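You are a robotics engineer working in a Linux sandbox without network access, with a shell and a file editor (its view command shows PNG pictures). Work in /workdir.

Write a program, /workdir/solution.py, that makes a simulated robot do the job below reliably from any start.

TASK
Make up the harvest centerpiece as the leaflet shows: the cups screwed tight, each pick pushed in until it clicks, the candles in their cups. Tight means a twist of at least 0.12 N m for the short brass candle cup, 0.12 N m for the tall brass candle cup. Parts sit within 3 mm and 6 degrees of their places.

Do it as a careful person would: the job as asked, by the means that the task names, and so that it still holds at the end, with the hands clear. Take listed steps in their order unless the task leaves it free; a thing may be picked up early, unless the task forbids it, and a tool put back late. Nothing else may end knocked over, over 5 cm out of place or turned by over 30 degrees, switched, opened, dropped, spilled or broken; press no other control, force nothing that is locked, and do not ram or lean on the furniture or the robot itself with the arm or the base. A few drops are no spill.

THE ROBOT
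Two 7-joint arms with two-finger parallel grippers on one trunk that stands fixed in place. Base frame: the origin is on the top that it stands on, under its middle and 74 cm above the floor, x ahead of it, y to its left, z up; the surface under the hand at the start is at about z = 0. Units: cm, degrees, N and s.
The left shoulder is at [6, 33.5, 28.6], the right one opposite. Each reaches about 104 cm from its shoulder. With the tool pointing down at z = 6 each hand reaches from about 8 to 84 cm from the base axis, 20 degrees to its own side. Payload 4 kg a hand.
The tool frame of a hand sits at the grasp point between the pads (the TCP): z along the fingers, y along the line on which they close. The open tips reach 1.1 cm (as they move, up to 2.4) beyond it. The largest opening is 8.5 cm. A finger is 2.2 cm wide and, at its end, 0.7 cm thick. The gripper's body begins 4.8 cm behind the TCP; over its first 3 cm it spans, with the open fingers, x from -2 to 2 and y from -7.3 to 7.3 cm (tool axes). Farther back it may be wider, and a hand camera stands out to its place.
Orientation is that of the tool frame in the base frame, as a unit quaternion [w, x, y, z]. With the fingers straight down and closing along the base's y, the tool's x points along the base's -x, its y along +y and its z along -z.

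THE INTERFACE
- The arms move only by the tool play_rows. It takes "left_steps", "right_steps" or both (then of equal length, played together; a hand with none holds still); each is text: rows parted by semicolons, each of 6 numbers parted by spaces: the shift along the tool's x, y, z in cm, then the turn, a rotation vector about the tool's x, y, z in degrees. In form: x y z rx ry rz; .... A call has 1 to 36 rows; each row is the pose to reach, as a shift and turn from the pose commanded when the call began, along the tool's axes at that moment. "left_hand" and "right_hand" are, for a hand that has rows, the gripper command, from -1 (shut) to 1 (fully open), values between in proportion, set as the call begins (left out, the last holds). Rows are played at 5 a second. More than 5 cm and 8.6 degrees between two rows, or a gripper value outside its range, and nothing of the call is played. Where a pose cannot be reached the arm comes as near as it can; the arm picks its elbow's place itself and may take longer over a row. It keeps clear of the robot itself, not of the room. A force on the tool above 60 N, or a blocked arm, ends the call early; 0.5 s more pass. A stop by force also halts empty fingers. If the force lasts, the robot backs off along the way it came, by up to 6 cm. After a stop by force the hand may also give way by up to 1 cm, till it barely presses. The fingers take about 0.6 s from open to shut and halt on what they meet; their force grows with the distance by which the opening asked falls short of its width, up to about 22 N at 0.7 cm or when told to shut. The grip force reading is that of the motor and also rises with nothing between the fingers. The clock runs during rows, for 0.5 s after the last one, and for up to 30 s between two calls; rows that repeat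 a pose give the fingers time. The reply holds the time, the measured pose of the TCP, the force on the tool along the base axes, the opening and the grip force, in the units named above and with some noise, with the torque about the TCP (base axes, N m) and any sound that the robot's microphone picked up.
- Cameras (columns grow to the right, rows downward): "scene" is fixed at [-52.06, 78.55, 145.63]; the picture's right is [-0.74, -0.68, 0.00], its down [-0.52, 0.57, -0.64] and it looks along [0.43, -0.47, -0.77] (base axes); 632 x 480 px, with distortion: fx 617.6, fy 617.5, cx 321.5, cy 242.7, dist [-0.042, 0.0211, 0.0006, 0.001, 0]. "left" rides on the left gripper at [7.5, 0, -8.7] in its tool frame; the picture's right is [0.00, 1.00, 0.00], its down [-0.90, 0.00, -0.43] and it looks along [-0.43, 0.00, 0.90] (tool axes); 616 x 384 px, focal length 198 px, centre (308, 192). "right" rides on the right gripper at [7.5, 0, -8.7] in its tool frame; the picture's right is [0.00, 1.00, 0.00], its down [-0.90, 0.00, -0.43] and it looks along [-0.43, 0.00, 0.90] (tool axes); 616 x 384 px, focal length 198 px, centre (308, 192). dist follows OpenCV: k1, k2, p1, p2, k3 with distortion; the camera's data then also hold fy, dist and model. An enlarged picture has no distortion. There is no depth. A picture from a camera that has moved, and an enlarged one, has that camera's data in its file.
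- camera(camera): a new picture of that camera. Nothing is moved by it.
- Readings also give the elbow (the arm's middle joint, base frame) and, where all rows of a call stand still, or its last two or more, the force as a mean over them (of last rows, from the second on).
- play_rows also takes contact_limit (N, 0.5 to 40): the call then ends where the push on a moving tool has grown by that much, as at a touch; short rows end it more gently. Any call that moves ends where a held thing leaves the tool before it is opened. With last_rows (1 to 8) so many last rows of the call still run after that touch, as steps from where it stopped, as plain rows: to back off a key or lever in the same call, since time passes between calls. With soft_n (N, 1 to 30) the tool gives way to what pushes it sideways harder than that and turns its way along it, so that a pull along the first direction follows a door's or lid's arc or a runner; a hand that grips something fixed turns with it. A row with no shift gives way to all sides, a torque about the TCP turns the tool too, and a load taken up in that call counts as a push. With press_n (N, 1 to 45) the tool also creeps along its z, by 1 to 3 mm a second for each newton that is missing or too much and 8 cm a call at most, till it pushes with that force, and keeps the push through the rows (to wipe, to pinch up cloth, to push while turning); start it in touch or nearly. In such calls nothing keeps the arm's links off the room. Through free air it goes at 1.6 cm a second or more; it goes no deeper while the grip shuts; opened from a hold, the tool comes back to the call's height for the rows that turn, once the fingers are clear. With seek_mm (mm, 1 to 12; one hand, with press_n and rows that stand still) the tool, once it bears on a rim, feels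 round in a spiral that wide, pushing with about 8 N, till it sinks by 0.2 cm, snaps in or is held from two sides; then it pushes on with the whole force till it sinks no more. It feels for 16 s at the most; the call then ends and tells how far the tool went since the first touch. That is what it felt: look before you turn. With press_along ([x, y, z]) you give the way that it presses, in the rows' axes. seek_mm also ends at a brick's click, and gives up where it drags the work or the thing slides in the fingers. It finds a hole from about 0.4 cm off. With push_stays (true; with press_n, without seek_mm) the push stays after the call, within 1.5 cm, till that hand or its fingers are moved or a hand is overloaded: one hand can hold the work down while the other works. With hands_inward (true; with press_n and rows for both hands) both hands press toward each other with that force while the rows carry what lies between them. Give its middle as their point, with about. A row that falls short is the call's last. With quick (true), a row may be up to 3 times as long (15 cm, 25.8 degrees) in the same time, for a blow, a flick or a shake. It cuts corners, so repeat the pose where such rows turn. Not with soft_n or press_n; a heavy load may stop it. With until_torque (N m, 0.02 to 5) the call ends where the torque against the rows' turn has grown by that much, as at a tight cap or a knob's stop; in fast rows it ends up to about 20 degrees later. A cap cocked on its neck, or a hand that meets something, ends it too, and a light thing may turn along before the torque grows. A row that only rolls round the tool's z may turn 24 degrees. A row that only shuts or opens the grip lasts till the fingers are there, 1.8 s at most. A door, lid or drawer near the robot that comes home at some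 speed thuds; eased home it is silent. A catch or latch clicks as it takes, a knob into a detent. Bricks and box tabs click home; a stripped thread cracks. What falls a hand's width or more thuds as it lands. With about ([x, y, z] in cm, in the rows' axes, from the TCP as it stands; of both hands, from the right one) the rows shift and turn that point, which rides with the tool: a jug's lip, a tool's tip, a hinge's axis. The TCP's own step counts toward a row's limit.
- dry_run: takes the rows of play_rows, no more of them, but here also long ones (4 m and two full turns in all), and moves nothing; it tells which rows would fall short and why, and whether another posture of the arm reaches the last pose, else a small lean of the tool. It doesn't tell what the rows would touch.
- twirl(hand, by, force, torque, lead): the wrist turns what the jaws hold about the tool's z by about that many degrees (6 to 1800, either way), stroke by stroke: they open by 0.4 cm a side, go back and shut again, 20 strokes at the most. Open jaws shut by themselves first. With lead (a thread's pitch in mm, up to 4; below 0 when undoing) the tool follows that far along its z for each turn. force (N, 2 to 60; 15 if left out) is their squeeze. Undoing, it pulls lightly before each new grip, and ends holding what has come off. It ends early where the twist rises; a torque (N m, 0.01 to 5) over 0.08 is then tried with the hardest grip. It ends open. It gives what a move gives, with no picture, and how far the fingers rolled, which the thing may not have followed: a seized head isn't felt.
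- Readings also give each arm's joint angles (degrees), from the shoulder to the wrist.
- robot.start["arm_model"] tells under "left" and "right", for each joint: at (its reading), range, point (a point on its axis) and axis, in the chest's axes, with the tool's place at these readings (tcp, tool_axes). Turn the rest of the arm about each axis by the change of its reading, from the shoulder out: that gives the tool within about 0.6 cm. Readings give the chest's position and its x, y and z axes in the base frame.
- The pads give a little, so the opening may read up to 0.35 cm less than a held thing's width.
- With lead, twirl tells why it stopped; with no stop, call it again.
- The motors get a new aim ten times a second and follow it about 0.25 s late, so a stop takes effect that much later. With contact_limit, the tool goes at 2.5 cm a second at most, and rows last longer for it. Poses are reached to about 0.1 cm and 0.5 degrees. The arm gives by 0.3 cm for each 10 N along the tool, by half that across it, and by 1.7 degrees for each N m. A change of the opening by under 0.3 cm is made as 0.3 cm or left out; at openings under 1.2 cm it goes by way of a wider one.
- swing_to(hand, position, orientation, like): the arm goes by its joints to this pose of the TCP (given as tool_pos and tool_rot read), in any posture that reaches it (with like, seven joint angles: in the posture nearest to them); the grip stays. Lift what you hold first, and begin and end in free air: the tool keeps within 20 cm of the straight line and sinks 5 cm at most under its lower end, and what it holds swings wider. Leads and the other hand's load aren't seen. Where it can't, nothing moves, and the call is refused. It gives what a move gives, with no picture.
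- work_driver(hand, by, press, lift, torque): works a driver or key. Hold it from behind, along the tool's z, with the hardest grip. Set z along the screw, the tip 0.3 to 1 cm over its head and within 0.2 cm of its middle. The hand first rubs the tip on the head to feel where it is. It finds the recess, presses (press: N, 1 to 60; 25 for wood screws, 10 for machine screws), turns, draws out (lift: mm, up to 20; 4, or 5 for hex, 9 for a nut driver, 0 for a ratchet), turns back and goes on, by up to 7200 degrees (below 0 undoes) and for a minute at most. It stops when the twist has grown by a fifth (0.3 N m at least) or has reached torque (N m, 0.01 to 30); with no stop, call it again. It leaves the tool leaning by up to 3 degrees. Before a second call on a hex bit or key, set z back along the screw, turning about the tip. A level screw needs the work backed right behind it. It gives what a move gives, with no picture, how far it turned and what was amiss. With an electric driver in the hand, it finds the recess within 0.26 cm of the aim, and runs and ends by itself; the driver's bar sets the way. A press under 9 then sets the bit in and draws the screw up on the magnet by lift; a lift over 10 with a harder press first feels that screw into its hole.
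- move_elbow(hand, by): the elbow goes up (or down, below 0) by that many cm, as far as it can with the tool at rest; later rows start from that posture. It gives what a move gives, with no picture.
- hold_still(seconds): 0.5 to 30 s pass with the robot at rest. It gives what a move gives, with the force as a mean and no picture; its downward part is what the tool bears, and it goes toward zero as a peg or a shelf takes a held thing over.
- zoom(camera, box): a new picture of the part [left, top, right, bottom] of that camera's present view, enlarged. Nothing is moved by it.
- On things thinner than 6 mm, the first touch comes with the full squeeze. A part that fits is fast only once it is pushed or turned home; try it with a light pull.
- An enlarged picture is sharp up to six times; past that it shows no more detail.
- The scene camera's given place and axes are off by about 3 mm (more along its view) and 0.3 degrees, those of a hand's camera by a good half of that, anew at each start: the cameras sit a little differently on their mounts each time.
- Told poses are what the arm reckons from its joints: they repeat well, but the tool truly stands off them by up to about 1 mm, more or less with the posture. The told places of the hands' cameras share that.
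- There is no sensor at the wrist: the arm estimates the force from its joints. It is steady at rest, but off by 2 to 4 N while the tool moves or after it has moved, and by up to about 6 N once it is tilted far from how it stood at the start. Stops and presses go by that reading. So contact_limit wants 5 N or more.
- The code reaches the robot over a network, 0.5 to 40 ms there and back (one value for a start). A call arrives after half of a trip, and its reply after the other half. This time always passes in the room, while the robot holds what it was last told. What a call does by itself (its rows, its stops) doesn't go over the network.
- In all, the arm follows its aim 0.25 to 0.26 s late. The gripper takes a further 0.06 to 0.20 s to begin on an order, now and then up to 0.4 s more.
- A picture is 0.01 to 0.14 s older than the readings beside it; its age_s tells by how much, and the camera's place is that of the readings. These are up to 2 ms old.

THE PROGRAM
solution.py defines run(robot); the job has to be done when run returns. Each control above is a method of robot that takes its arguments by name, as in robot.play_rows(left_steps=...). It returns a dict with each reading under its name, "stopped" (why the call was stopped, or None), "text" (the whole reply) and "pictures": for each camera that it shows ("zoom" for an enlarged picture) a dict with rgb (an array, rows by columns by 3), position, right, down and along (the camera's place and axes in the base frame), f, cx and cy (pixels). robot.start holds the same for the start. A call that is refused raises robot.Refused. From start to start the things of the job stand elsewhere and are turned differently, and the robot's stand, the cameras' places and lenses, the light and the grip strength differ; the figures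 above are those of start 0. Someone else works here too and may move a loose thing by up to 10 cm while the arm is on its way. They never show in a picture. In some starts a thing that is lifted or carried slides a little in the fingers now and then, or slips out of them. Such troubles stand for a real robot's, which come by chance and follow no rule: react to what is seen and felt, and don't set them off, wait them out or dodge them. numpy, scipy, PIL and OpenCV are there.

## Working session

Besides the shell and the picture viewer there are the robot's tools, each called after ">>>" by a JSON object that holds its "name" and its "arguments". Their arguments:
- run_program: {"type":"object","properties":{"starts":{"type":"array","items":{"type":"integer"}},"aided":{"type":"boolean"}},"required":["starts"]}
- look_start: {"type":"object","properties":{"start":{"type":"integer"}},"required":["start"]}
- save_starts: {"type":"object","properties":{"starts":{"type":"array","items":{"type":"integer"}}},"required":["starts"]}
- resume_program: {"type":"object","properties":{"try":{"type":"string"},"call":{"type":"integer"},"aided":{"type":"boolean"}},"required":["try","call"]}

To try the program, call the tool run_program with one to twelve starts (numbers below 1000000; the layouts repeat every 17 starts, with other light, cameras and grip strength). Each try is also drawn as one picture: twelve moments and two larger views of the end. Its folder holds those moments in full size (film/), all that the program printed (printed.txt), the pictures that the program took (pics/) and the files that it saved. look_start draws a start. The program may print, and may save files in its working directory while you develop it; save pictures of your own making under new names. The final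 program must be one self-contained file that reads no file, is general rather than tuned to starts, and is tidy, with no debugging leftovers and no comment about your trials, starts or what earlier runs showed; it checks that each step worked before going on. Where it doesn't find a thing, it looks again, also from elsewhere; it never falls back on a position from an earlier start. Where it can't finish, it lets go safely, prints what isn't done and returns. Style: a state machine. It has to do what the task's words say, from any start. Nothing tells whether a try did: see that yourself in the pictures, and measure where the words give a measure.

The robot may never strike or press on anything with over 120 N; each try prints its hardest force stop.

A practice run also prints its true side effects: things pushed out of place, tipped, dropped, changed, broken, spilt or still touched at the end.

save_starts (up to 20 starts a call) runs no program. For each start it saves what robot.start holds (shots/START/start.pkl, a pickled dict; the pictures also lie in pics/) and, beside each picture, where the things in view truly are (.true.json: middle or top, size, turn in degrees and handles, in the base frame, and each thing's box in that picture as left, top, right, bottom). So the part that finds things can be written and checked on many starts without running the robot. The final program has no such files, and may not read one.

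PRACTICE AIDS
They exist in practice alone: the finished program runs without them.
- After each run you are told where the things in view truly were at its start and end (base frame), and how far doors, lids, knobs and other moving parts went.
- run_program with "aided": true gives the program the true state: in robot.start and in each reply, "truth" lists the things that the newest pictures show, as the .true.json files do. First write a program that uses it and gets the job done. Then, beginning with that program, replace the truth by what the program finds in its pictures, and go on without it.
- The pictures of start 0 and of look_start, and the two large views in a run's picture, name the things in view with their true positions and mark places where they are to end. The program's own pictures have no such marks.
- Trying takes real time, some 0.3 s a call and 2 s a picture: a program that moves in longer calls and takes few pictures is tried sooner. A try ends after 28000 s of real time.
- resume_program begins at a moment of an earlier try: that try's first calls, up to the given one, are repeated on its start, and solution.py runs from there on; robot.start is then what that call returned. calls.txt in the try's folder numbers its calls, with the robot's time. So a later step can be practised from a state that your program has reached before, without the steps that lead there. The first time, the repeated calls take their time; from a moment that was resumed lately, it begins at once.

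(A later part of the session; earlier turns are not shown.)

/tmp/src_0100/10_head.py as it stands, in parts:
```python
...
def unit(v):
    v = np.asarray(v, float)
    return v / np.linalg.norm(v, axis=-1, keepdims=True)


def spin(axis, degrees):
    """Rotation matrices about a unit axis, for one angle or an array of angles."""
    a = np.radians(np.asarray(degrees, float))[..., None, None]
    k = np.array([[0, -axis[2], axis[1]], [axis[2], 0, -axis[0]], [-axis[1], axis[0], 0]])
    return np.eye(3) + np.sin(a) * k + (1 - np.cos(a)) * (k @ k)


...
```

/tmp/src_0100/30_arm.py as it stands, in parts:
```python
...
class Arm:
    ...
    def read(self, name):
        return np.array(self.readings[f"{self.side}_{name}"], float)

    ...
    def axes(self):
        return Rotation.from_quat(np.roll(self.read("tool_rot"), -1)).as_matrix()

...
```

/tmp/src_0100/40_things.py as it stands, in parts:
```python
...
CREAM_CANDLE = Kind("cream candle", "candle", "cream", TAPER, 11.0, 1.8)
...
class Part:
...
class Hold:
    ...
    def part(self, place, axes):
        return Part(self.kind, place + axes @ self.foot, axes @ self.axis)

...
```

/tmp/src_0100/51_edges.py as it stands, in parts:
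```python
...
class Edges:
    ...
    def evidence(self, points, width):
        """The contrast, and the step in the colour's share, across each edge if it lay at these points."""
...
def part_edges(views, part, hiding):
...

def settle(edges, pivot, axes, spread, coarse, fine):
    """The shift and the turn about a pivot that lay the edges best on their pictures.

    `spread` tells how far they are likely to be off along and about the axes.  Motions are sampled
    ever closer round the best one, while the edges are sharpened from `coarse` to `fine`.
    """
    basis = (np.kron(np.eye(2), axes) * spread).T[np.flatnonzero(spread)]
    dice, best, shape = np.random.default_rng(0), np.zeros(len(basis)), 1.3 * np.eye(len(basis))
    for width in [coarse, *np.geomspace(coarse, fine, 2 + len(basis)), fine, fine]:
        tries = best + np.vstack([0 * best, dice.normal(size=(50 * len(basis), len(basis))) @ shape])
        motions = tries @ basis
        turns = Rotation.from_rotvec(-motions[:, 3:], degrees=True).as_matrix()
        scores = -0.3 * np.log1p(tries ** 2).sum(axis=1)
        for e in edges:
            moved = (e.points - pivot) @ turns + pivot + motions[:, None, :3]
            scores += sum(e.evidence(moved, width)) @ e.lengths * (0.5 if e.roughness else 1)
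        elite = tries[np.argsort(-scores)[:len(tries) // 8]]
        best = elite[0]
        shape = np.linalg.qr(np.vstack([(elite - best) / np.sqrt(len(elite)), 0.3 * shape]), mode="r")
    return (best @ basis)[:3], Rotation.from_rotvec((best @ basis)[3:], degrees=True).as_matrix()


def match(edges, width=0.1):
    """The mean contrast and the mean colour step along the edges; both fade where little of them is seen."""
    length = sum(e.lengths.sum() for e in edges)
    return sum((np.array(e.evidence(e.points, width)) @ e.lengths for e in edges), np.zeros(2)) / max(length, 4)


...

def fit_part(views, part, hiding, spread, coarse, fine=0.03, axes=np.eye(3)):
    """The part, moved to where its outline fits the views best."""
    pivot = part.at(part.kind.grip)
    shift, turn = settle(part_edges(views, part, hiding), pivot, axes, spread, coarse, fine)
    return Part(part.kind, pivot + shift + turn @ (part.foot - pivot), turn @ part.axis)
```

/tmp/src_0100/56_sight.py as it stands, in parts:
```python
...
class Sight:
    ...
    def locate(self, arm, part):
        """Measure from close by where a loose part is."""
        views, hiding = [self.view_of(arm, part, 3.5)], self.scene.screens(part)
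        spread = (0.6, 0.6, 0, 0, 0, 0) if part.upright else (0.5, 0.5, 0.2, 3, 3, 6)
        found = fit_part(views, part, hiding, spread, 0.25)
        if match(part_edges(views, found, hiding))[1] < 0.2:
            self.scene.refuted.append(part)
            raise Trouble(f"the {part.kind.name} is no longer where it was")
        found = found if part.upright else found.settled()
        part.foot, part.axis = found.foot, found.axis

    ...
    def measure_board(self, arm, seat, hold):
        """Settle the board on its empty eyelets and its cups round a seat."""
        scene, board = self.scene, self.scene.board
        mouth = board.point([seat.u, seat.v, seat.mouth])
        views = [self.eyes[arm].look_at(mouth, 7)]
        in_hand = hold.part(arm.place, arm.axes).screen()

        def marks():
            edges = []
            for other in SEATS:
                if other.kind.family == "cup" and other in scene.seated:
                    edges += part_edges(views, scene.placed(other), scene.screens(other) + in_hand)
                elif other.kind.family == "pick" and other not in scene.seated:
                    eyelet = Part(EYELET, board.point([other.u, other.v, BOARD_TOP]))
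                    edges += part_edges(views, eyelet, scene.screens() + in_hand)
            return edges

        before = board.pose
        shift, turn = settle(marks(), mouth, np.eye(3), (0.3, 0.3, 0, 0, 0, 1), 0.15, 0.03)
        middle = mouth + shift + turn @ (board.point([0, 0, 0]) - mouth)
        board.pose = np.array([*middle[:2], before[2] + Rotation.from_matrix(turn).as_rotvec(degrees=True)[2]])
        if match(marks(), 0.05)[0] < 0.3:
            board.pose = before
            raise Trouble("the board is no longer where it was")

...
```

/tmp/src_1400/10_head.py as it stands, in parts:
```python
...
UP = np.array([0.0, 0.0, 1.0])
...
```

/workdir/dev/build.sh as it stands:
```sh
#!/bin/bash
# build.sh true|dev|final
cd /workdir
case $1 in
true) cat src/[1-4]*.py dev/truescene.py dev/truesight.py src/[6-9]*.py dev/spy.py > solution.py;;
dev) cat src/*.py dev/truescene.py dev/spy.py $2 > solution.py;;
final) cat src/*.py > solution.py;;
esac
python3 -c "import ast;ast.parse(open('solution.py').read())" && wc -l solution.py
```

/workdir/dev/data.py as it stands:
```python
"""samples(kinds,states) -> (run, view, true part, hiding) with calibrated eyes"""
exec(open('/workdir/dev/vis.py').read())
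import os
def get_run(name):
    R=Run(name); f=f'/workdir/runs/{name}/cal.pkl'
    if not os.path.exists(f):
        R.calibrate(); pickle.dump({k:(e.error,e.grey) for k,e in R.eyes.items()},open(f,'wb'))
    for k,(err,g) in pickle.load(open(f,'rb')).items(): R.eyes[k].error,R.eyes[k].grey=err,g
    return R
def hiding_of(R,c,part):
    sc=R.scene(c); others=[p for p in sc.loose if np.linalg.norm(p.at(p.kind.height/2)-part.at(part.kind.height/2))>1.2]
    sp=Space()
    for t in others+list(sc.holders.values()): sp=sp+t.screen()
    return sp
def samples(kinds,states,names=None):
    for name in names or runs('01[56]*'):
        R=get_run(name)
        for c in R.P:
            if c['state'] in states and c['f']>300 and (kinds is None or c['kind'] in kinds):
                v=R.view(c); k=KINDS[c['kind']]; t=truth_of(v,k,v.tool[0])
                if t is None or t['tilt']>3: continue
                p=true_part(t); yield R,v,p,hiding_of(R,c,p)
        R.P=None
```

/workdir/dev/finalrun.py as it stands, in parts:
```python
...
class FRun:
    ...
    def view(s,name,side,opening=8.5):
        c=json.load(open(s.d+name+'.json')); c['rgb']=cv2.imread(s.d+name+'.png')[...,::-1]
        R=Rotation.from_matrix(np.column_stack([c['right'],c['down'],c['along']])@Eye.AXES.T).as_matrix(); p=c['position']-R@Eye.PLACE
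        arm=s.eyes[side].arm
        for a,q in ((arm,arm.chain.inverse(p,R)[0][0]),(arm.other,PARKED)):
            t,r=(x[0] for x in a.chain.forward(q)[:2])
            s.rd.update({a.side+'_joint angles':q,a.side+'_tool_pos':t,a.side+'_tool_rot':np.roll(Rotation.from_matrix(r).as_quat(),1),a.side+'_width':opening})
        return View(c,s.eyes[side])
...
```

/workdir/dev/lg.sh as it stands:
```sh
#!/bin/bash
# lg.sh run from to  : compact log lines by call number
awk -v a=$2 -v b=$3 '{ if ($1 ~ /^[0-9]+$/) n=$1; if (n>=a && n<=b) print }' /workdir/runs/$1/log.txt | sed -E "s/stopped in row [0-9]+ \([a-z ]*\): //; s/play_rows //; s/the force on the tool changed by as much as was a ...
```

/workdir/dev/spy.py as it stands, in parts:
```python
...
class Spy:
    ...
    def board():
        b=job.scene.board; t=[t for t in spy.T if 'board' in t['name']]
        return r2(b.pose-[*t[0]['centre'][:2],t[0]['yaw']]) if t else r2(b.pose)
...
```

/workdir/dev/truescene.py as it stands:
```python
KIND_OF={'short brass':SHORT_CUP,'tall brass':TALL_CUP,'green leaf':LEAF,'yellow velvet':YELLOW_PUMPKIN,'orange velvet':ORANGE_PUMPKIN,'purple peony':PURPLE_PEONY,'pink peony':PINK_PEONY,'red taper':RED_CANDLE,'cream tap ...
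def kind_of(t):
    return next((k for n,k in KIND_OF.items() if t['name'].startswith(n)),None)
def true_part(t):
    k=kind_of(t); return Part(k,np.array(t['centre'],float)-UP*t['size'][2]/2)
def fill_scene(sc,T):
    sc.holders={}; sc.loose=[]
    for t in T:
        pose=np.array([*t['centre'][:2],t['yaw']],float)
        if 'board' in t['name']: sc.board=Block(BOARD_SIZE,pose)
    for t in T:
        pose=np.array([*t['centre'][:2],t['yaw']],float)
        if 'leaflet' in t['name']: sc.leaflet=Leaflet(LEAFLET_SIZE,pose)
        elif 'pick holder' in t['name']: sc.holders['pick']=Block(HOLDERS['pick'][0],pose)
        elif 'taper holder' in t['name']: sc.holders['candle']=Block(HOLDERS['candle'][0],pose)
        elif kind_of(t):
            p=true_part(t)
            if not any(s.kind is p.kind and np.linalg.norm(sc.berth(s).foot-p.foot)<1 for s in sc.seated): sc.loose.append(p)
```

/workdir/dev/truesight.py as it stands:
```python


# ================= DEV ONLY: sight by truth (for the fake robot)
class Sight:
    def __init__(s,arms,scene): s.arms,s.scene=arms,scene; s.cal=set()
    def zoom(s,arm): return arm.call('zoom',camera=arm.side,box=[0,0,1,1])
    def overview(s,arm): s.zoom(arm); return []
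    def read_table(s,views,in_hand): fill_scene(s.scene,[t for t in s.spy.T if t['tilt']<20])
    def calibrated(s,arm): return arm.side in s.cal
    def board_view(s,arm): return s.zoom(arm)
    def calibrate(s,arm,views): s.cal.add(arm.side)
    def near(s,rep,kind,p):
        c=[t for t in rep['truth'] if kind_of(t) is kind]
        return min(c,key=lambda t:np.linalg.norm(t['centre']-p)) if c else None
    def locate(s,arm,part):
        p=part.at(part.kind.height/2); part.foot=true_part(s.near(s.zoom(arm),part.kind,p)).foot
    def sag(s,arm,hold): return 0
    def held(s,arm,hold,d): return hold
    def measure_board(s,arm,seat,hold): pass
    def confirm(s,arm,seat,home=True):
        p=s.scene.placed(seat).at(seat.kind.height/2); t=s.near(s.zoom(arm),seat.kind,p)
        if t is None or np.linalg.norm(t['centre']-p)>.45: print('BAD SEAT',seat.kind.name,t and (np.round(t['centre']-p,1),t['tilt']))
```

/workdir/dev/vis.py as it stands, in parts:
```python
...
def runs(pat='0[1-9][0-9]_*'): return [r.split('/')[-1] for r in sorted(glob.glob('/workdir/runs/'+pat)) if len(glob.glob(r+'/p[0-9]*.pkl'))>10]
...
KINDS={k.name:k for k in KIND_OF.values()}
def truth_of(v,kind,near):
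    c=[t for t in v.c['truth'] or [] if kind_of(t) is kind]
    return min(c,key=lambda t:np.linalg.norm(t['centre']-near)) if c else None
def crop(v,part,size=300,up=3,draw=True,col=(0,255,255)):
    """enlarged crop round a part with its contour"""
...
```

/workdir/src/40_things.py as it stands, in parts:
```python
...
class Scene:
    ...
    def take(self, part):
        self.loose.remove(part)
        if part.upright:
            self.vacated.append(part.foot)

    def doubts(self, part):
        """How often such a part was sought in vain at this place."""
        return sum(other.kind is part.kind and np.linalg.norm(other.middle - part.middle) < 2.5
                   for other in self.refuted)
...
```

```bash
cd /workdir; cat > /tmp/j1.py <<'E'
exec(open('/workdir/dev/data.py').read())
cv2.setNumThreads(1)
R=get_run('026_start70')
c=[c for c in R.P if c['n']==583][0]; v=R.view(c); k=CREAM_CANDLE
p=true_part(truth_of(v,k,v.tool[0])); h=hiding_of(R,c,p); print(p.foot, v.place)
q0=Part(k,np.array([23.39,-9.77,0])); q=fit_part([v],q0,h,(.6,.6,0,0,0,0),.25); print(q.foot, match(part_edges([v],q,h)))
E0=part_edges([v],q0,h); way=unit((np.array([24.2,-4.6,0])-p.foot))
for w in (.25,.1,.03):
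  print(w,[round(float(sum(sum(e.evidence(e.points+(p.foot-q0.foot)+d*way,w))@e.lengths for e in E0)),1) for d in np.arange(-2,7,.5)])
cv2.imwrite('dev/a.png',np.hstack([crop(v,p,500),crop(v,q,500)])[...,::-1])
E
OMP_NUM_THREADS=1 timeout 500 python3 /tmp/j1.py
```

```text
[ 23.5 -10.2   0. ] [ 22.00781912 -18.58657508  25.28351949]
[ 23.54040404 -10.2816841    0.        ] [0.23374815 0.45497237]
0.25 [6.8, 7.5, 8.2, 8.8, 9.6, 9.8, 10.0, 10.3, 10.5, 10.7, 10.9, 11.2, 11.6, 12.0, 12.4, 12.7, 12.8, 12.9]
0.1 [4.7, 5.8, 7.1, 8.5, 9.4, 8.6, 8.5, 8.2, 8.0, 8.0, 8.2, 8.7, 9.4, 10.1, 11.0, 11.6, 11.0, 10.6]
0.03 [2.1, 2.4, 3.2, 5.7, 6.4, 5.4, 5.1, 5.2, 4.8, 4.6, 4.3, 4.1, 4.4, 5.8, 7.2, 7.3, 5.7, 5.5]
```

View /workdir/dev/a.png

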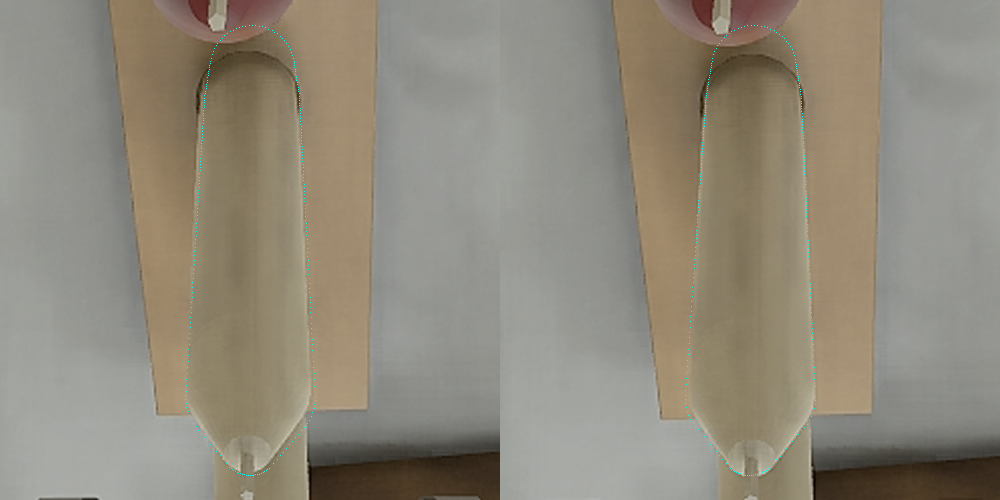

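```bash
cd /workdir; cat /tmp/ed5.py | head -12; python3 - <<'E'
exec(open('/tmp/ed5.py').read().split('\n\n')[0]) if False else None
def sub(f,old,new):
    s=open(f).read(); assert s.count(old)==1,(f,old,s.count(old)); open(f,'w').write(s.replace(old,new))
sub('src/51_edges.py','''def settle(edges, pivot, axes, spread, coarse, fine):''','''def settle(edges, pivot, axes, spread, coarse, fine, limit=np.inf):''')
sub('src/51_edges.py','''    `spread` tells how far they are likely to be off along and about the axes.  Motions are sampled
    ever closer round the best one, while the edges are sharpened from `coarse` to `fine`.''','''    `spread` tells how far they are likely to be off along and about the axes, `limit` how many times that at most.
    Motions are sampled ever closer round the best one, while the edges are sharpened from `coarse` to `fine`.''')
sub('src/51_edges.py','''        tries = best + np.vstack([0 * best, dice.normal(size=(50 * len(basis), len(basis))) @ shape])
''','''        steps = np.vstack([0 * best, dice.normal(size=(50 * len(basis), len(basis))) @ shape])
        tries = np.clip(best + steps, -limit, limit)
''')
sub('src/51_edges.py','''def fit_part(views, part, hiding, spread, coarse, fine=0.03, axes=np.eye(3)):''','''def fit_part(views, part, hiding, spread, coarse, fine=0.03, axes=np.eye(3), limit=np.inf):''')
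sub('src/51_edges.py','''pivot, axes, spread, coarse, fine)
    return Part''','''pivot, axes, spread, coarse, fine, limit)
    return Part''')
sub('src/56_sight.py','''        spread = (0.6, 0.6, 0, 0, 0, 0) if part.upright else (0.5, 0.5, 0.2, 3, 3, 6)
        found = fit_part(views, part, hiding, spread, 0.25)
''','''        if part.upright:
            # The limit keeps the outline from sliding onto a neighbour that stands behind it.
            found = fit_part(views, part, hiding, (0.6, 0.6, 0, 0, 0, 0), 0.25, limit=2.5)
        else:
            found = fit_part(views, part, hiding, (0.5, 0.5, 0.2, 3, 3, 6), 0.25)
''')
sub('src/56_sight.py','''        before = board.pose
        shift, turn''','''        if not marks():
            return
        before = board.pose
        shift, turn''')
sub('src/56_sight.py','''"""Settle the board on its empty eyelets and its cups round a seat."""''','''"""Settle the board on its empty eyelets and its cups round a seat, if the camera has any in view."""''')
sub('src/56_sight.py','''"the board is no longer where it was"''','''"the board is not seen where it was"''')
sub('src/56_sight.py','''is no longer where it was")
        found = found if''','''is not seen where it was")
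        found = found if''')
E
cat > /tmp/j2.py <<'E'
exec(open('/workdir/dev/data.py').read())
cv2.setNumThreads(1); res={}; n=0
for name in runs(sys.argv[1]):
    try: R=get_run(name)
    except Exception as e: print('skip',name,e); continue
    for c in R.P:
        if c['state']!='approach.locate.view_of' or c['kind'] is None: continue
        v=R.view(c); k=KINDS[c['kind']]; t=truth_of(v,k,v.tool[0])
        if t is None or t['tilt']>3: continue
        p=true_part(t)
        if np.linalg.norm((p.foot-v.tool[0])[:2])>4: continue
        h=hiding_of(R,c,p)
        for rep in range(4 if k.family=='candle' else 1):
            n+=1; rng=np.random.default_rng(n); q0=Part(k,p.foot+np.r_[rng.normal(size=2)*.4,0])
            for lim in (np.inf,2.5,2.0):
                q=fit_part([v],q0,h,(.6,.6,0,0,0,0),.25,limit=lim); e=np.linalg.norm(q.foot-p.foot)
                res.setdefault((k.family,lim),[]).append(e)
                if e>.5: print(name,c['n'],k.name,lim,round(e,2),'moved',round(np.linalg.norm(q.foot-q0.foot),2),'start off',round(np.linalg.norm(p.foot-q0.foot),2),match(part_edges([v],q,h)).round(2),flush=True)
    R.P=None
for k in sorted(res): e=np.array(res[k]); print(k,len(e),'rms %.3f max %.2f >.5: %d'%(np.sqrt((e**2).mean()),e.max(),(e>.5).sum()))
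E
(OMP_NUM_THREADS=1 timeout 560 python3 /tmp/j2.py '020_*' > /tmp/o1.txt 2>&1 &  OMP_NUM_THREADS=1 timeout 560 python3 /tmp/j2.py '02[36]_*' > /tmp/o2.txt 2>&1; wait); cat /tmp/o1.txt /tmp/o2.txt | cut -c1-150 | tail -70
```

```text
def sub(f,a,b):
    p=f'/workdir/src/{f}'; s=open(p).read(); assert s.count(a)==1,(f,a,s.count(a)); open(p,'w').write(s.replace(a,b))
('candle', 2.0) 116 rms 0.120 max 0.21 >.5: 0
('candle', 2.5) 116 rms 0.121 max 0.21 >.5: 0
('candle', inf) 116 rms 0.121 max 0.21 >.5: 0
('cup', 2.0) 44 rms 0.094 max 0.23 >.5: 0
('cup', 2.5) 44 rms 0.095 max 0.23 >.5: 0
('cup', inf) 44 rms 0.095 max 0.23 >.5: 0
('pick', 2.0) 55 rms 0.104 max 0.19 >.5: 0
('pick', 2.5) 55 rms 0.104 max 0.19 >.5: 0
('pick', inf) 55 rms 0.105 max 0.19 >.5: 0
026_start70 583 cream candle inf 5.47 moved 5.66 start off 0.19 [0. 0.]
('candle', 2.0) 136 rms 0.133 max 0.26 >.5: 0
('candle', 2.5) 136 rms 0.133 max 0.26 >.5: 0
('candle', inf) 136 rms 0.488 max 5.47 >.5: 1
('cup', 2.0) 56 rms 0.095 max 0.18 >.5: 0
('cup', 2.5) 56 rms 0.095 max 0.18 >.5: 0
('cup', inf) 56 rms 0.095 max 0.18 >.5: 0
('pick', 2.0) 70 rms 0.119 max 0.43 >.5: 0
('pick', 2.5) 70 rms 0.116 max 0.43 >.5: 0
('pick', inf) 70 rms 0.116 max 0.43 >.5: 0
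```

```bash
cd /workdir; cat > /tmp/j3.py <<'E'
exec(open('/workdir/dev/data.py').read())
cv2.setNumThreads(1); res=Counter(); n=0
for name in runs(sys.argv[1]):
    R=get_run(name)
    for c in R.P:
        if c['state']!='approach.locate.view_of' or c['kind'] is None: continue
        v=R.view(c); k=KINDS[c['kind']]; t=truth_of(v,k,v.tool[0])
        if t is None or t['tilt']>3: continue
        p=true_part(t)
        if np.linalg.norm((p.foot-v.tool[0])[:2])>4: continue
        h=hiding_of(R,c,p)
        for rep in range(4 if k.family=='cup' else 2):
            n+=1; rng=np.random.default_rng(n); d=rng.uniform(1.3,5); q0=Part(k,p.foot+spin(UP,rng.uniform(0,360))@[d,0,0])
            for lim in (np.inf,2.5):
                q=fit_part([v],q0,h,(.6,.6,0,0,0,0),.25,limit=lim); e=np.linalg.norm(q.foot-p.foot); m=match(part_edges([v],q,h))[1]
                out='survey' if m<.2 else 'again' if np.abs(q.foot-q0.foot).max()>1 else 'ok' if e<.5 else 'WRONG'
                if out=='again':
                    q1=q; q=fit_part([v],q1,h,(.6,.6,0,0,0,0),.25,limit=lim); e=np.linalg.norm(q.foot-p.foot); m=match(part_edges([v],q,h))[1]
                    out+='>'+('survey' if m<.2 else 'again' if np.abs(q.foot-q1.foot).max()>1 else 'ok' if e<.5 else 'WRONG')
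                res[k.family,lim,out]+=1
                if 'WRONG' in out: print(name,c['n'],k.name,lim,out,'err %.1f off %.1f m %.2f'%(e,d,m),flush=True)
    R.P=None
for k in sorted(res): print(k,res[k])
E
(OMP_NUM_THREADS=1 timeout 560 python3 /tmp/j3.py '020_*' > /tmp/o1.txt 2>&1 &  OMP_NUM_THREADS=1 timeout 560 python3 /tmp/j3.py '02[36]_*' > /tmp/o2.txt 2>&1; wait); cat /tmp/o1.txt /tmp/o2.txt | cut -c1-150 | tail -110
```

```text
('candle', 2.5, 'again>again') 10
('candle', 2.5, 'again>ok') 11
('candle', 2.5, 'survey') 37
('candle', inf, 'again>again') 1
('candle', inf, 'again>ok') 31
('candle', inf, 'survey') 26
('cup', 2.5, 'again>ok') 30
('cup', 2.5, 'survey') 146
('cup', inf, 'again>ok') 119
('cup', inf, 'survey') 57
('pick', 2.5, 'again>ok') 26
('pick', 2.5, 'again>survey') 1
('pick', 2.5, 'survey') 83
('pick', inf, 'again>ok') 67
('pick', inf, 'survey') 43
023_start62 788 cream candle inf again>WRONG err 5.5 off 3.4 m 0.63
023_start62 788 cream candle 2.5 again>WRONG err 5.6 off 3.4 m 0.62
026_start70 641 cream candle inf again>WRONG err 5.4 off 4.1 m 0.49
026_start70 641 cream candle 2.5 again>WRONG err 5.4 off 4.1 m 0.49
('candle', 2.5, 'again>WRONG') 2
('candle', 2.5, 'again>again') 13
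('candle', 2.5, 'again>ok') 15
('candle', 2.5, 'survey') 38
('candle', inf, 'again>WRONG') 2
('candle', inf, 'again>again') 1
('candle', inf, 'again>ok') 42
('candle', inf, 'survey') 23
('cup', 2.5, 'again>ok') 40
('cup', 2.5, 'survey') 184
('cup', inf, 'again>ok') 141
('cup', inf, 'survey') 83
('pick', 2.5, 'again>again') 3
('pick', 2.5, 'again>ok') 39
('pick', 2.5, 'ok') 1
('pick', 2.5, 'survey') 97
('pick', inf, 'again>ok') 103
('pick', inf, 'ok') 1
('pick', inf, 'survey') 36
```

```bash
cd /workdir; python3 - <<'E'
exec(open('/tmp/ed5.py').read().split('\n',2)[0]+'\n'+open('/tmp/ed5.py').read().split('\n',2)[1])
sub('56_sight.py','''        if part.upright:
            # The limit keeps the outline from sliding onto a neighbour that stands behind it.
            found = fit_part(views, part, hiding, (0.6, 0.6, 0, 0, 0, 0), 0.25, limit=2.5)
        else:
            found = fit_part(views, part, hiding, (0.5, 0.5, 0.2, 3, 3, 6), 0.25)
''','''        spread = (0.6, 0.6, 0, 0, 0, 0) if part.upright else (0.5, 0.5, 0.2, 3, 3, 6)
        # Without a limit, the straight outline of a standing candle can slide onto another behind it.
        limit = 2.5 if part.upright and part.kind.family == "candle" else np.inf
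        found = fit_part(views, part, hiding, spread, 0.25, limit=limit)
''')
E
sed -n 36,52p src/56_sight.py; dev/vs.sh 026_start69 'MEDDLE|TROUBLE|PLAN|read_table' 260; dev/vs.sh 026_start67 'MEDDLE|TROUBLE|held .*dfoot \[[^]]*,[12]\.' 200
```

```text
        calibrate_eye(self.eyes[arm], views, self.scene.board)

    def view_of(self, arm, part, margin):
        return self.eyes[arm].look_at(part.at([0.5, part.kind.height - 0.5]), margin)

    def locate(self, arm, part):
        """Measure from close by where a loose part is."""
        views, hiding = [self.view_of(arm, part, 3.5)], self.scene.screens(part)
        spread = (0.6, 0.6, 0, 0, 0, 0) if part.upright else (0.5, 0.5, 0.2, 3, 3, 6)
        # Without a limit, the straight outline of a standing candle can slide onto another behind it.
        limit = 2.5 if part.upright and part.kind.family == "candle" else np.inf
        found = fit_part(views, part, hiding, spread, 0.25, limit=limit)
        if match(part_edges(views, found, hiding))[1] < 0.2:
            self.scene.refuted.append(part)
            raise Trouble(f"the {part.kind.name} is not seen where it was")
        found = found if part.upright else found.settled()
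        part.foot, part.axis = found.foot, found.axis
 MEDDLE plan 69 /workdir/runs/026_start69 [[droplift,purple,1,1],[dropcarry,leaf,2,.5]]
24 read_table [.3,-.1,-.71] 0 [(yellow pumpkin,[25.38,54.72,4.25]),(purple peony,[18.82,47.91,4.0]),(orange pumpkin,[25.49,48.09,4.25]),(pink peony,[18.6,54.76,4.0]),(red candle,[22.41,-15.63,7.4]),(leaf pick,[32.27,55.12,5.2]),(leaf pick,[32.31,48.27,5.2]),(c
163 TROUBLE stopped in row 6 (left hand): the held thing left the tool; the commanded pose is now the measured one
190 read_table [.01,-.06,-.31] 2 [(orange pumpkin,[25.55,48.04,4.25]),(yellow pumpkin,[25.38,54.76,4.25]),(purple peony,[18.78,47.83,4.0]),(pink peony,[18.51,54.79,4.0]),(leaf pick,[32.28,55.14,5.2]),(leaf pick,[32.31,48.16,5.2]),(red candle,[22.73,-15.62,7.4]
283 MEDDLE [dropcarry,leaf,0,.5]
288 TROUBLE MEDDLE: the thing left the tool
312 read_table [.04,0,-.27] 4 [(yellow pumpkin,[25.41,54.73,4.25]),(orange pumpkin,[25.54,48.03,4.25]),(purple peony,[18.77,47.85,4.0]),(pink peony,[18.58,54.75,4.0]),(red candle,[22.73,-15.61,7.4]),(cream candle,[27.88,-5.47,7.4]),(cream candle,[25.34,-10.52,
312 PLAN leaf pick right cost 6.0 z [-.    0.34 -.94] y [1. 0. 0.] open 0 rest False shove [5.95592135 0.72594829 0.        ]
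319 TROUBLE the leaf pick had to be pushed into the open
343 read_table [.04,0,-.27] 4 [(orange pumpkin,[25.54,48.04,4.25]),(yellow pumpkin,[25.4,54.69,4.25]),(purple peony,[18.79,47.79,4.0]),(pink peony,[18.62,54.71,4.0]),(red candle,[22.63,-15.54,7.4]),(cream candle,[27.91,-5.51,7.4]),(cream candle,[25.39,-10.46,7
343 PLAN leaf pick left cost 3.9 z [-.14 -.1  -.98] y [-.76 -.63  0.17] open 5.45 rest False shove None
356 TROUBLE the leaf pick needs a new grip
363 TROUBLE the leaf pick was put down on the table
388 read_table [.04,0,-.27] 4 [(yellow pumpkin,[25.41,54.72,4.25]),(purple peony,[18.78,47.74,4.0]),(orange pumpkin,[25.56,48.02,4.25]),(pink peony,[18.54,54.75,4.0]),(cream candle,[27.82,-5.52,7.4]),(red candle,[22.52,-15.52,7.4]),(cream candle,[25.44,-10.57,
388 PLAN leaf pick left cost 3.1 z [-.3  -.51 -.81] y [-.86  0.51  0.  ] open 5.45 rest False shove None
480 MEDDLE [droplift,purple,0,1]
482 TROUBLE MEDDLE: the thing left the tool
510 read_table [0,0,-.52] 7 [(purple peony,[18.72,47.84,4.0]),(pink peony,[18.6,54.72,4.0]),(red candle,[22.74,-15.61,7.4]),(cream candle,[27.88,-5.47,7.4]),(cream candle,[25.33,-10.53,7.4])]  []
661 read_table [0,-.03,-.43] 12 []  []
 MEDDLE plan 67 /workdir/runs/026_start67 [[sag,short,1,2.0],[sag,yellow,1,1.0],[sag,red,1,2.5],[noclick,pink,1,1]]
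48 MEDDLE [sag,short,0,2.0]
55 held short cup ([-.02,-.07,.06],0,.2) was ([-.02,-.07,1.99],0,.2) dfoot [0,-.01,1.93]  []
225 MEDDLE [sag,yellow,0,1.0]
231 held yellow pumpkin ([.03,-.03,-.09],0,0) was ([.03,-.03,.97],0,0) dfoot [.36,0,1.0]  []
330 MEDDLE [noclick,pink,0,1]
375 MEDDLE [sag,red,0,2.5]
381 held red candle ([-.01,.01,-.01],0,.4) was ([-.01,.02,2.46],0,.4) dfoot [.44,-.01,2.43]  []
```

```bash
cd /workdir; ls runs/026_start70/cal.pkl; (cat dev/resume.py; echo "RESUME=('026_start70',456,7)") > /tmp/m.py; dev/build.sh dev /tmp/m.py
```

```text
runs/026_start70/cal.pkl
2097 solution.py
```

>>> {"name": "resume_program", "arguments": {"try": "026_start70", "call": 433, "aided": true}}

```text
start 70: the program ran to its end; ended at 1477 s after 171 calls; force stops 0; side effects: none; picture: runs/027_start70/film.png
truly, at the start (base frame, cm): centerpiece board middle [21.3, 20.1, 1.9], turned -94.0 degrees; cream taper candle middle [23.5, -10.1, 7.4], turned -97.0 degrees; red taper candle middle [22.8, -15.7, 7.4], turned -97.0 degrees; cream taper candle middle [24.2, -4.6, 7.4], turned -97.0 degrees; short brass candle cup middle [15.2, -1.1, 2.1], turned -82.0 degrees; tall brass candle cup middle [6.4, -12.2, 3.3], turned -116.0 degrees; short brass candle cup middle [15.9, -13.3, 2.1], turned -117.0 degrees; orange velvet pumpkin pick middle [19.3, 48.9, 4.3], turned -114.0 degrees; pink peony pick middle [15.9, 57.9, 4.0], turned -114.0 degrees; yellow velvet pumpkin pick middle [22.1, 55.1, 4.3], turned -114.0 degrees; purple peony pick middle [13.1, 51.7, 4.0], turned -114.0 degrees; green leaf pick middle [28.3, 52.2, 5.2], turned -114.0 degrees; green leaf pick middle [25.5, 46.1, 5.2], turned -114.0 degrees; centerpiece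 leaflet middle [47.5, 10.5, 13.3], turned -103.0 degrees; pick holder middle [20.7, 52.0, 1.4], turned -114.0 degrees; taper holder middle [23.5, -10.1, 1.3], turned -97.0 degrees
truly, at the end (base frame, cm): centerpiece board middle [21.5, 20.1, 1.9], turned -94.0 degrees; cream taper candle middle [22.9, 8.0, 12.4], turned -149.0 degrees; red taper candle middle [23.7, 19.9, 14.8], turned -97.0 degrees; cream taper candle middle [24.4, 31.9, 12.4], turned -169.0 degrees; short brass candle cup middle [24.4, 31.9, 5.1], turned -76.0 degrees; tall brass candle cup middle [23.7, 19.9, 6.3], turned -25.0 degrees; short brass candle cup middle [22.9, 8.0, 5.1], turned -63.0 degrees; orange velvet pumpkin pick middle [19.6, 34.2, 4.5], turned -84.0 degrees; pink peony pick middle [19.0, 24.9, 4.2], turned 146.0 degrees; yellow velvet pumpkin pick middle [18.4, 15.6, 4.5], turned -135.0 degrees; purple peony pick middle [17.8, 6.3, 4.2], turned 175.0 degrees; green leaf pick middle [23.8, 13.9, 5.4], turned 145.0 degrees; green leaf pick middle [24.5, 25.9, 5.4], turned 177.0 degrees
the cream candle does not sit right
the centerpiece is done
calls 171 cpu 45 troubles 1
```

```bash
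cd /workdir; cp /tmp/final_021.py solution.py; dev/lg.sh 027_start70 22 90 200 | grep -v " survey" | cut -c1-210
```

```text
VIS read_table [0.0,0.0,0.0] 9 [(red candle,[22.59,-15.56,7.4]),(cream candle,[23.43,-9.8,7.4]),(cream candle,[18.12,-2.71,2.32],[-0.5,-0.82,-0.28])]  [[0.29,0.26],[0.29,0.29]] t=20.2
PLAN cream candle left cost 5.0 z [ 0.23  0.38 -0.9 ] y [ 0.85 -0.53  0.  ] open 3.8 rest False shove None
24 1215.0 approach left {left_hand: -0.10} p [35.1,32.84,66.1] w 3.84 F [-1.2,1.3,0.2] q [-1,-15,0,60,0,100,-91]  
25 1216.6 approach.reach.park swing_to right  p [33.03,-28.58,39.9] w 8.48 F [-0.2,0.3,-0.5] q [10,-12,1,101,0,83,5]  
26 1219.1 approach.reach.park swing_to right  p [35.03,-32.88,66.14] w 8.48 F [0.5,1.1,-2.0] q [2,-15,1,60,1,100,5]  
27 1221.7 approach.reach swing_to left  p [39.89,6.47,41.67] w 3.84 F [-1.5,1.2,0.8] q [42,11,-2,74,8,88,-122]  
28 1224.4 approach.reach swing_to left  p [16.13,-5.92,15.6] w 3.84 F [-1.5,0.1,-1.6] q [87,37,0,89,15,76,-152]  
29 1227.9 approach.reach left {contact_limit: 15} p [16.07,-5.97,8.69] w 3.84 F [0.4,0.1,0.4] q [87,44,1,93,16,67,-154]  
30 None approach.locate.view_of zoom left 
VIS locate cream candle ([0.2,0.1,0.18],105,107.9)  [[0.61,0.58]] t=0.2
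31 1229.0 grasp left  p [15.8,-6.42,8.84] w 3.84 F [-1.0,0.7,0.4] q [88,45,1,90,15,69,-154]  
32 1232.0 grasp left {contact_limit: 12} p [15.85,-6.44,3.57] w 3.84 F [-1.5,0.7,0.8] q [88,50,2,91,16,63,-155]  
33 1232.9 grasp left  p [15.87,-6.41,3.56] w 3.84 F [-0.9,0.8,-0.5] q [89,50,2,92,16,62,-156]  
34 1234.8 grasp left {left_hand: -1.0} p [15.87,-6.41,3.56] w 1.72 F [-1.0,0.8,-0.2] q [89,50,2,92,16,62,-156]  
35 1236.7 lift left  p [15.96,-6.45,8.79] w 1.72 F [-1.3,0.8,0.2] q [89,45,2,91,16,69,-154]  HELD d=[0.09,-0.01,0.28] tilt 105/108
36 None carry.measure_hold.held.view_of zoom left HELD d=[0.09,-0.01,0.28] tilt 105/108
VIS held cream candle ([0.37,0.01,0.15],105,108.3) was ([0.21,0.01,0.2],105,107.7) dfoot [-0.15,-0.0,-0.09]  [] t=0.2
37 1238.4 carry.reach left  p [15.84,-6.41,15.86] w 1.72 F [-1.9,0.0,-0.7] q [89,38,2,87,15,78,-151]  HELD d=[0.21,-0.06,0.24] tilt 105/108
38 1247.9 carry.reach swing_to left  p [24.94,34.05,29.78] w 1.72 F [0.2,2.3,-0.3] q [-51,36,2,116,-28,106,-12]  HELD d=[0.16,-0.13,0.28] tilt 4/0
39 1251.4 carry.reach left {contact_limit: 15} p [24.87,34.03,22.76] w 1.72 F [0.8,1.8,0.9] q [-51,45,2,117,-28,96,-7]  HELD d=[0.12,-0.06,0.28] tilt 3/0
40 None aim.measure_hold.held.view_of zoom left HELD d=[0.12,-0.06,0.28] tilt 3/0
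VIS held cream candle ([-0.1,0.06,0.1],3,1.1) was ([-0.25,0.06,0.17],3,0.4) dfoot [0.0,-0.0,0.36]  [] t=0.5
41 None aim.measure_board zoom left HELD d=[0.08,-0.06,0.11] tilt 3/1
VIS measure_board 9 [0.03,-0.01,0.08] was [0.0,0.0,0.0] [[0.59,0.43]] t=0.2
42 1254.6 enter.tap left {contact_limit: 10} p [24.97,34.02,18.57] w 1.72 F [-1.4,2.8,1.0] q [-51,51,2,117,-28,91,-4]  HELD d=[0.16,-0.07,0.08] tilt 2/0
43 1255.5 enter.tap left {contact_limit: 10} p [24.93,34.14,18.47] w 1.72 F [-0.9,1.9,0.4] q [-51,51,2,117,-28,91,-4]  HELD d=[0.15,-0.03,0.09] tilt 2/0
44 1258.4 enter.tap left {contact_limit: 7} p [24.85,34.08,15.89] w 1.72 F [0.0,2.7,1.6] q [-51,55,1,116,-28,88,-3] TOUCH HELD d=[0.2,-0.08,0.03] tilt 0/0
45 1260.3 stand.press left {press_n: 6} p [24.85,34.09,15.89] w 1.72 F [0.3,3.5,7.1] q [-51,55,1,116,-28,88,-3]  HELD d=[0.2,-0.07,0.03] tilt 0/0
46 1262.4 stand.release left {left_hand: -0.22} p [24.84,34.08,15.89] w 3.32 F [-0.1,2.7,1.2] q [-51,55,1,116,-28,88,-3]  HELD d=[0.2,-0.07,0.02] tilt 0/0
47 1264.7 stand.release left  p [24.84,34.13,22.92] w 3.32 F [0.3,2.2,1.2] q [-51,44,2,117,-28,96,-7]  
48 None check.confirm.view_of zoom left 
VIS confirm FAILED the cream candle does not sit right [[0.46,0.51]]
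TROUBLE the cream candle does not sit right
49 1266.6 recover left  p [24.81,34.13,27.92] w 3.32 F [-1.4,2.6,0.9] q [-51,37,2,117,-28,103,-11]  
VIS read_table [0.03,-0.01,0.08] 9 [(red candle,[22.57,-15.56,7.4]),(cream candle,[24.6,32.06,12.4]),(cream candle,[23.49,-9.84,7.4])]  [] t=7.3
PLAN cream candle right cost 1.0 z [-0.13  0.11 -0.98] y [-0.64 -0.77  0.  ] open 3.8 rest False shove None
72 1309.7 approach right {right_hand: -0.10} p [28.05,-22.99,34.95] w 3.8 F [1.0,-0.2,-1.1] q [26,-10,2,107,0,82,6]  
73 1315.9 approach.reach swing_to right  p [33.43,21.09,24.39] w 3.8 F [-0.4,1.9,-0.8] q [59,46,1,50,-9,86,-92]  
74 1317.6 approach.reach swing_to right  p [24.59,32.03,24.14] w 3.8 F [1.2,1.3,-1.0] q [70,54,2,32,-11,90,-110]  
75 1318.7 approach.reach right {contact_limit: 15} p [24.56,32.09,23.2] w 3.8 F [-0.1,0.7,0.0] q [70,54,2,34,-11,88,-109]  
76 None approach.locate.view_of zoom right 
VIS locate cream candle ([0.02,-0.06,0.0],0,0.0)  [[0.47,0.61]] t=0.2
77 1319.8 grasp right  p [24.44,31.98,23.04] w 3.8 F [0.2,1.4,-0.8] q [70,54,2,35,-11,87,-109]  
78 1323.5 grasp right {contact_limit: 12} p [24.41,31.95,16.02] w 3.8 F [-0.6,0.8,-0.6] q [70,55,0,46,-10,75,-108]  
79 1324.4 grasp right  p [24.42,32.04,15.99] w 3.8 F [-1.4,0.4,-1.4] q [70,56,0,45,-9,76,-108]  
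80 1326.3 grasp right {right_hand: -1.0} p [24.42,32.05,16.02] w 1.84 F [-1.3,0.6,-1.1] q [70,56,0,45,-9,76,-108]  
81 1328.7 lift right  p [24.44,32.02,23.19] w 1.84 F [-0.5,1.2,-0.7] q [70,54,0,34,-9,88,-109]  HELD d=[0.06,0.04,-0.04] tilt 1/0
82 None carry.measure_hold.held.view_of zoom right HELD d=[0.06,0.04,-0.04] tilt 1/0
VIS held cream candle ([0.19,-0.04,-0.19],1,0.2) was ([0.07,-0.04,-0.03],1,0.2) dfoot [-0.1,-0.0,0.18]  [] t=0.5
83 1330.1 carry.reach right  p [24.42,32.01,24.2] w 1.84 F [-0.8,1.2,-0.7] q [70,54,0,32,-10,90,-110]  HELD d=[0.17,0.02,-0.21] tilt 1/0
84 1331.0 carry.reach swing_to right  p [24.57,31.88,23.79] w 1.84 F [-0.4,0.4,-1.2] q [70,54,0,34,-10,89,-110]  HELD d=[0.11,0.04,-0.21] tilt 1/0
85 1332.1 carry.reach right {contact_limit: 15} p [24.63,31.83,22.87] w 1.84 F [0.1,1.3,-0.4] q [70,54,0,36,-10,87,-109]  HELD d=[0.18,0.05,-0.14] tilt 1/0
86 None aim.measure_hold.held.view_of zoom right HELD d=[0.18,0.05,-0.14] tilt 1/0
VIS held cream candle ([0.24,-0.05,-0.13],1,0.1) was ([0.2,-0.05,-0.11],1,0.1) dfoot [-0.05,-0.0,0.03]  [] t=0.5
87 None aim.measure_board zoom right HELD d=[0.22,0.05,-0.17] tilt 1/0
VIS measure_board 9 [-0.2,0.07,-0.19] was [0.03,-0.01,0.08] [[0.54,0.19]] t=0.3
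88 1335.2 enter.tap right {contact_limit: 10} p [24.49,31.96,18.86] w 1.84 F [-0.1,0.1,-1.9] q [70,55,0,42,-10,80,-108]  HELD d=[0.17,0.11,-0.27] tilt 1/0
89 1336.1 enter.tap right {contact_limit: 10} p [24.38,31.89,19.09] w 1.84 F [0.3,0.7,-2.2] q [70,54,0,42,-10,80,-109]  HELD d=[0.14,0.05,-0.23] tilt 1/0
90 1337.0 enter.tap right {contact_limit: 10} p [24.47,31.94,18.94] w 1.84 F [0.3,0.8,-1.5] q [70,54,0,42,-9,80,-108]  HELD d=[0.19,-0.03,-0.19] tilt 0/0
```

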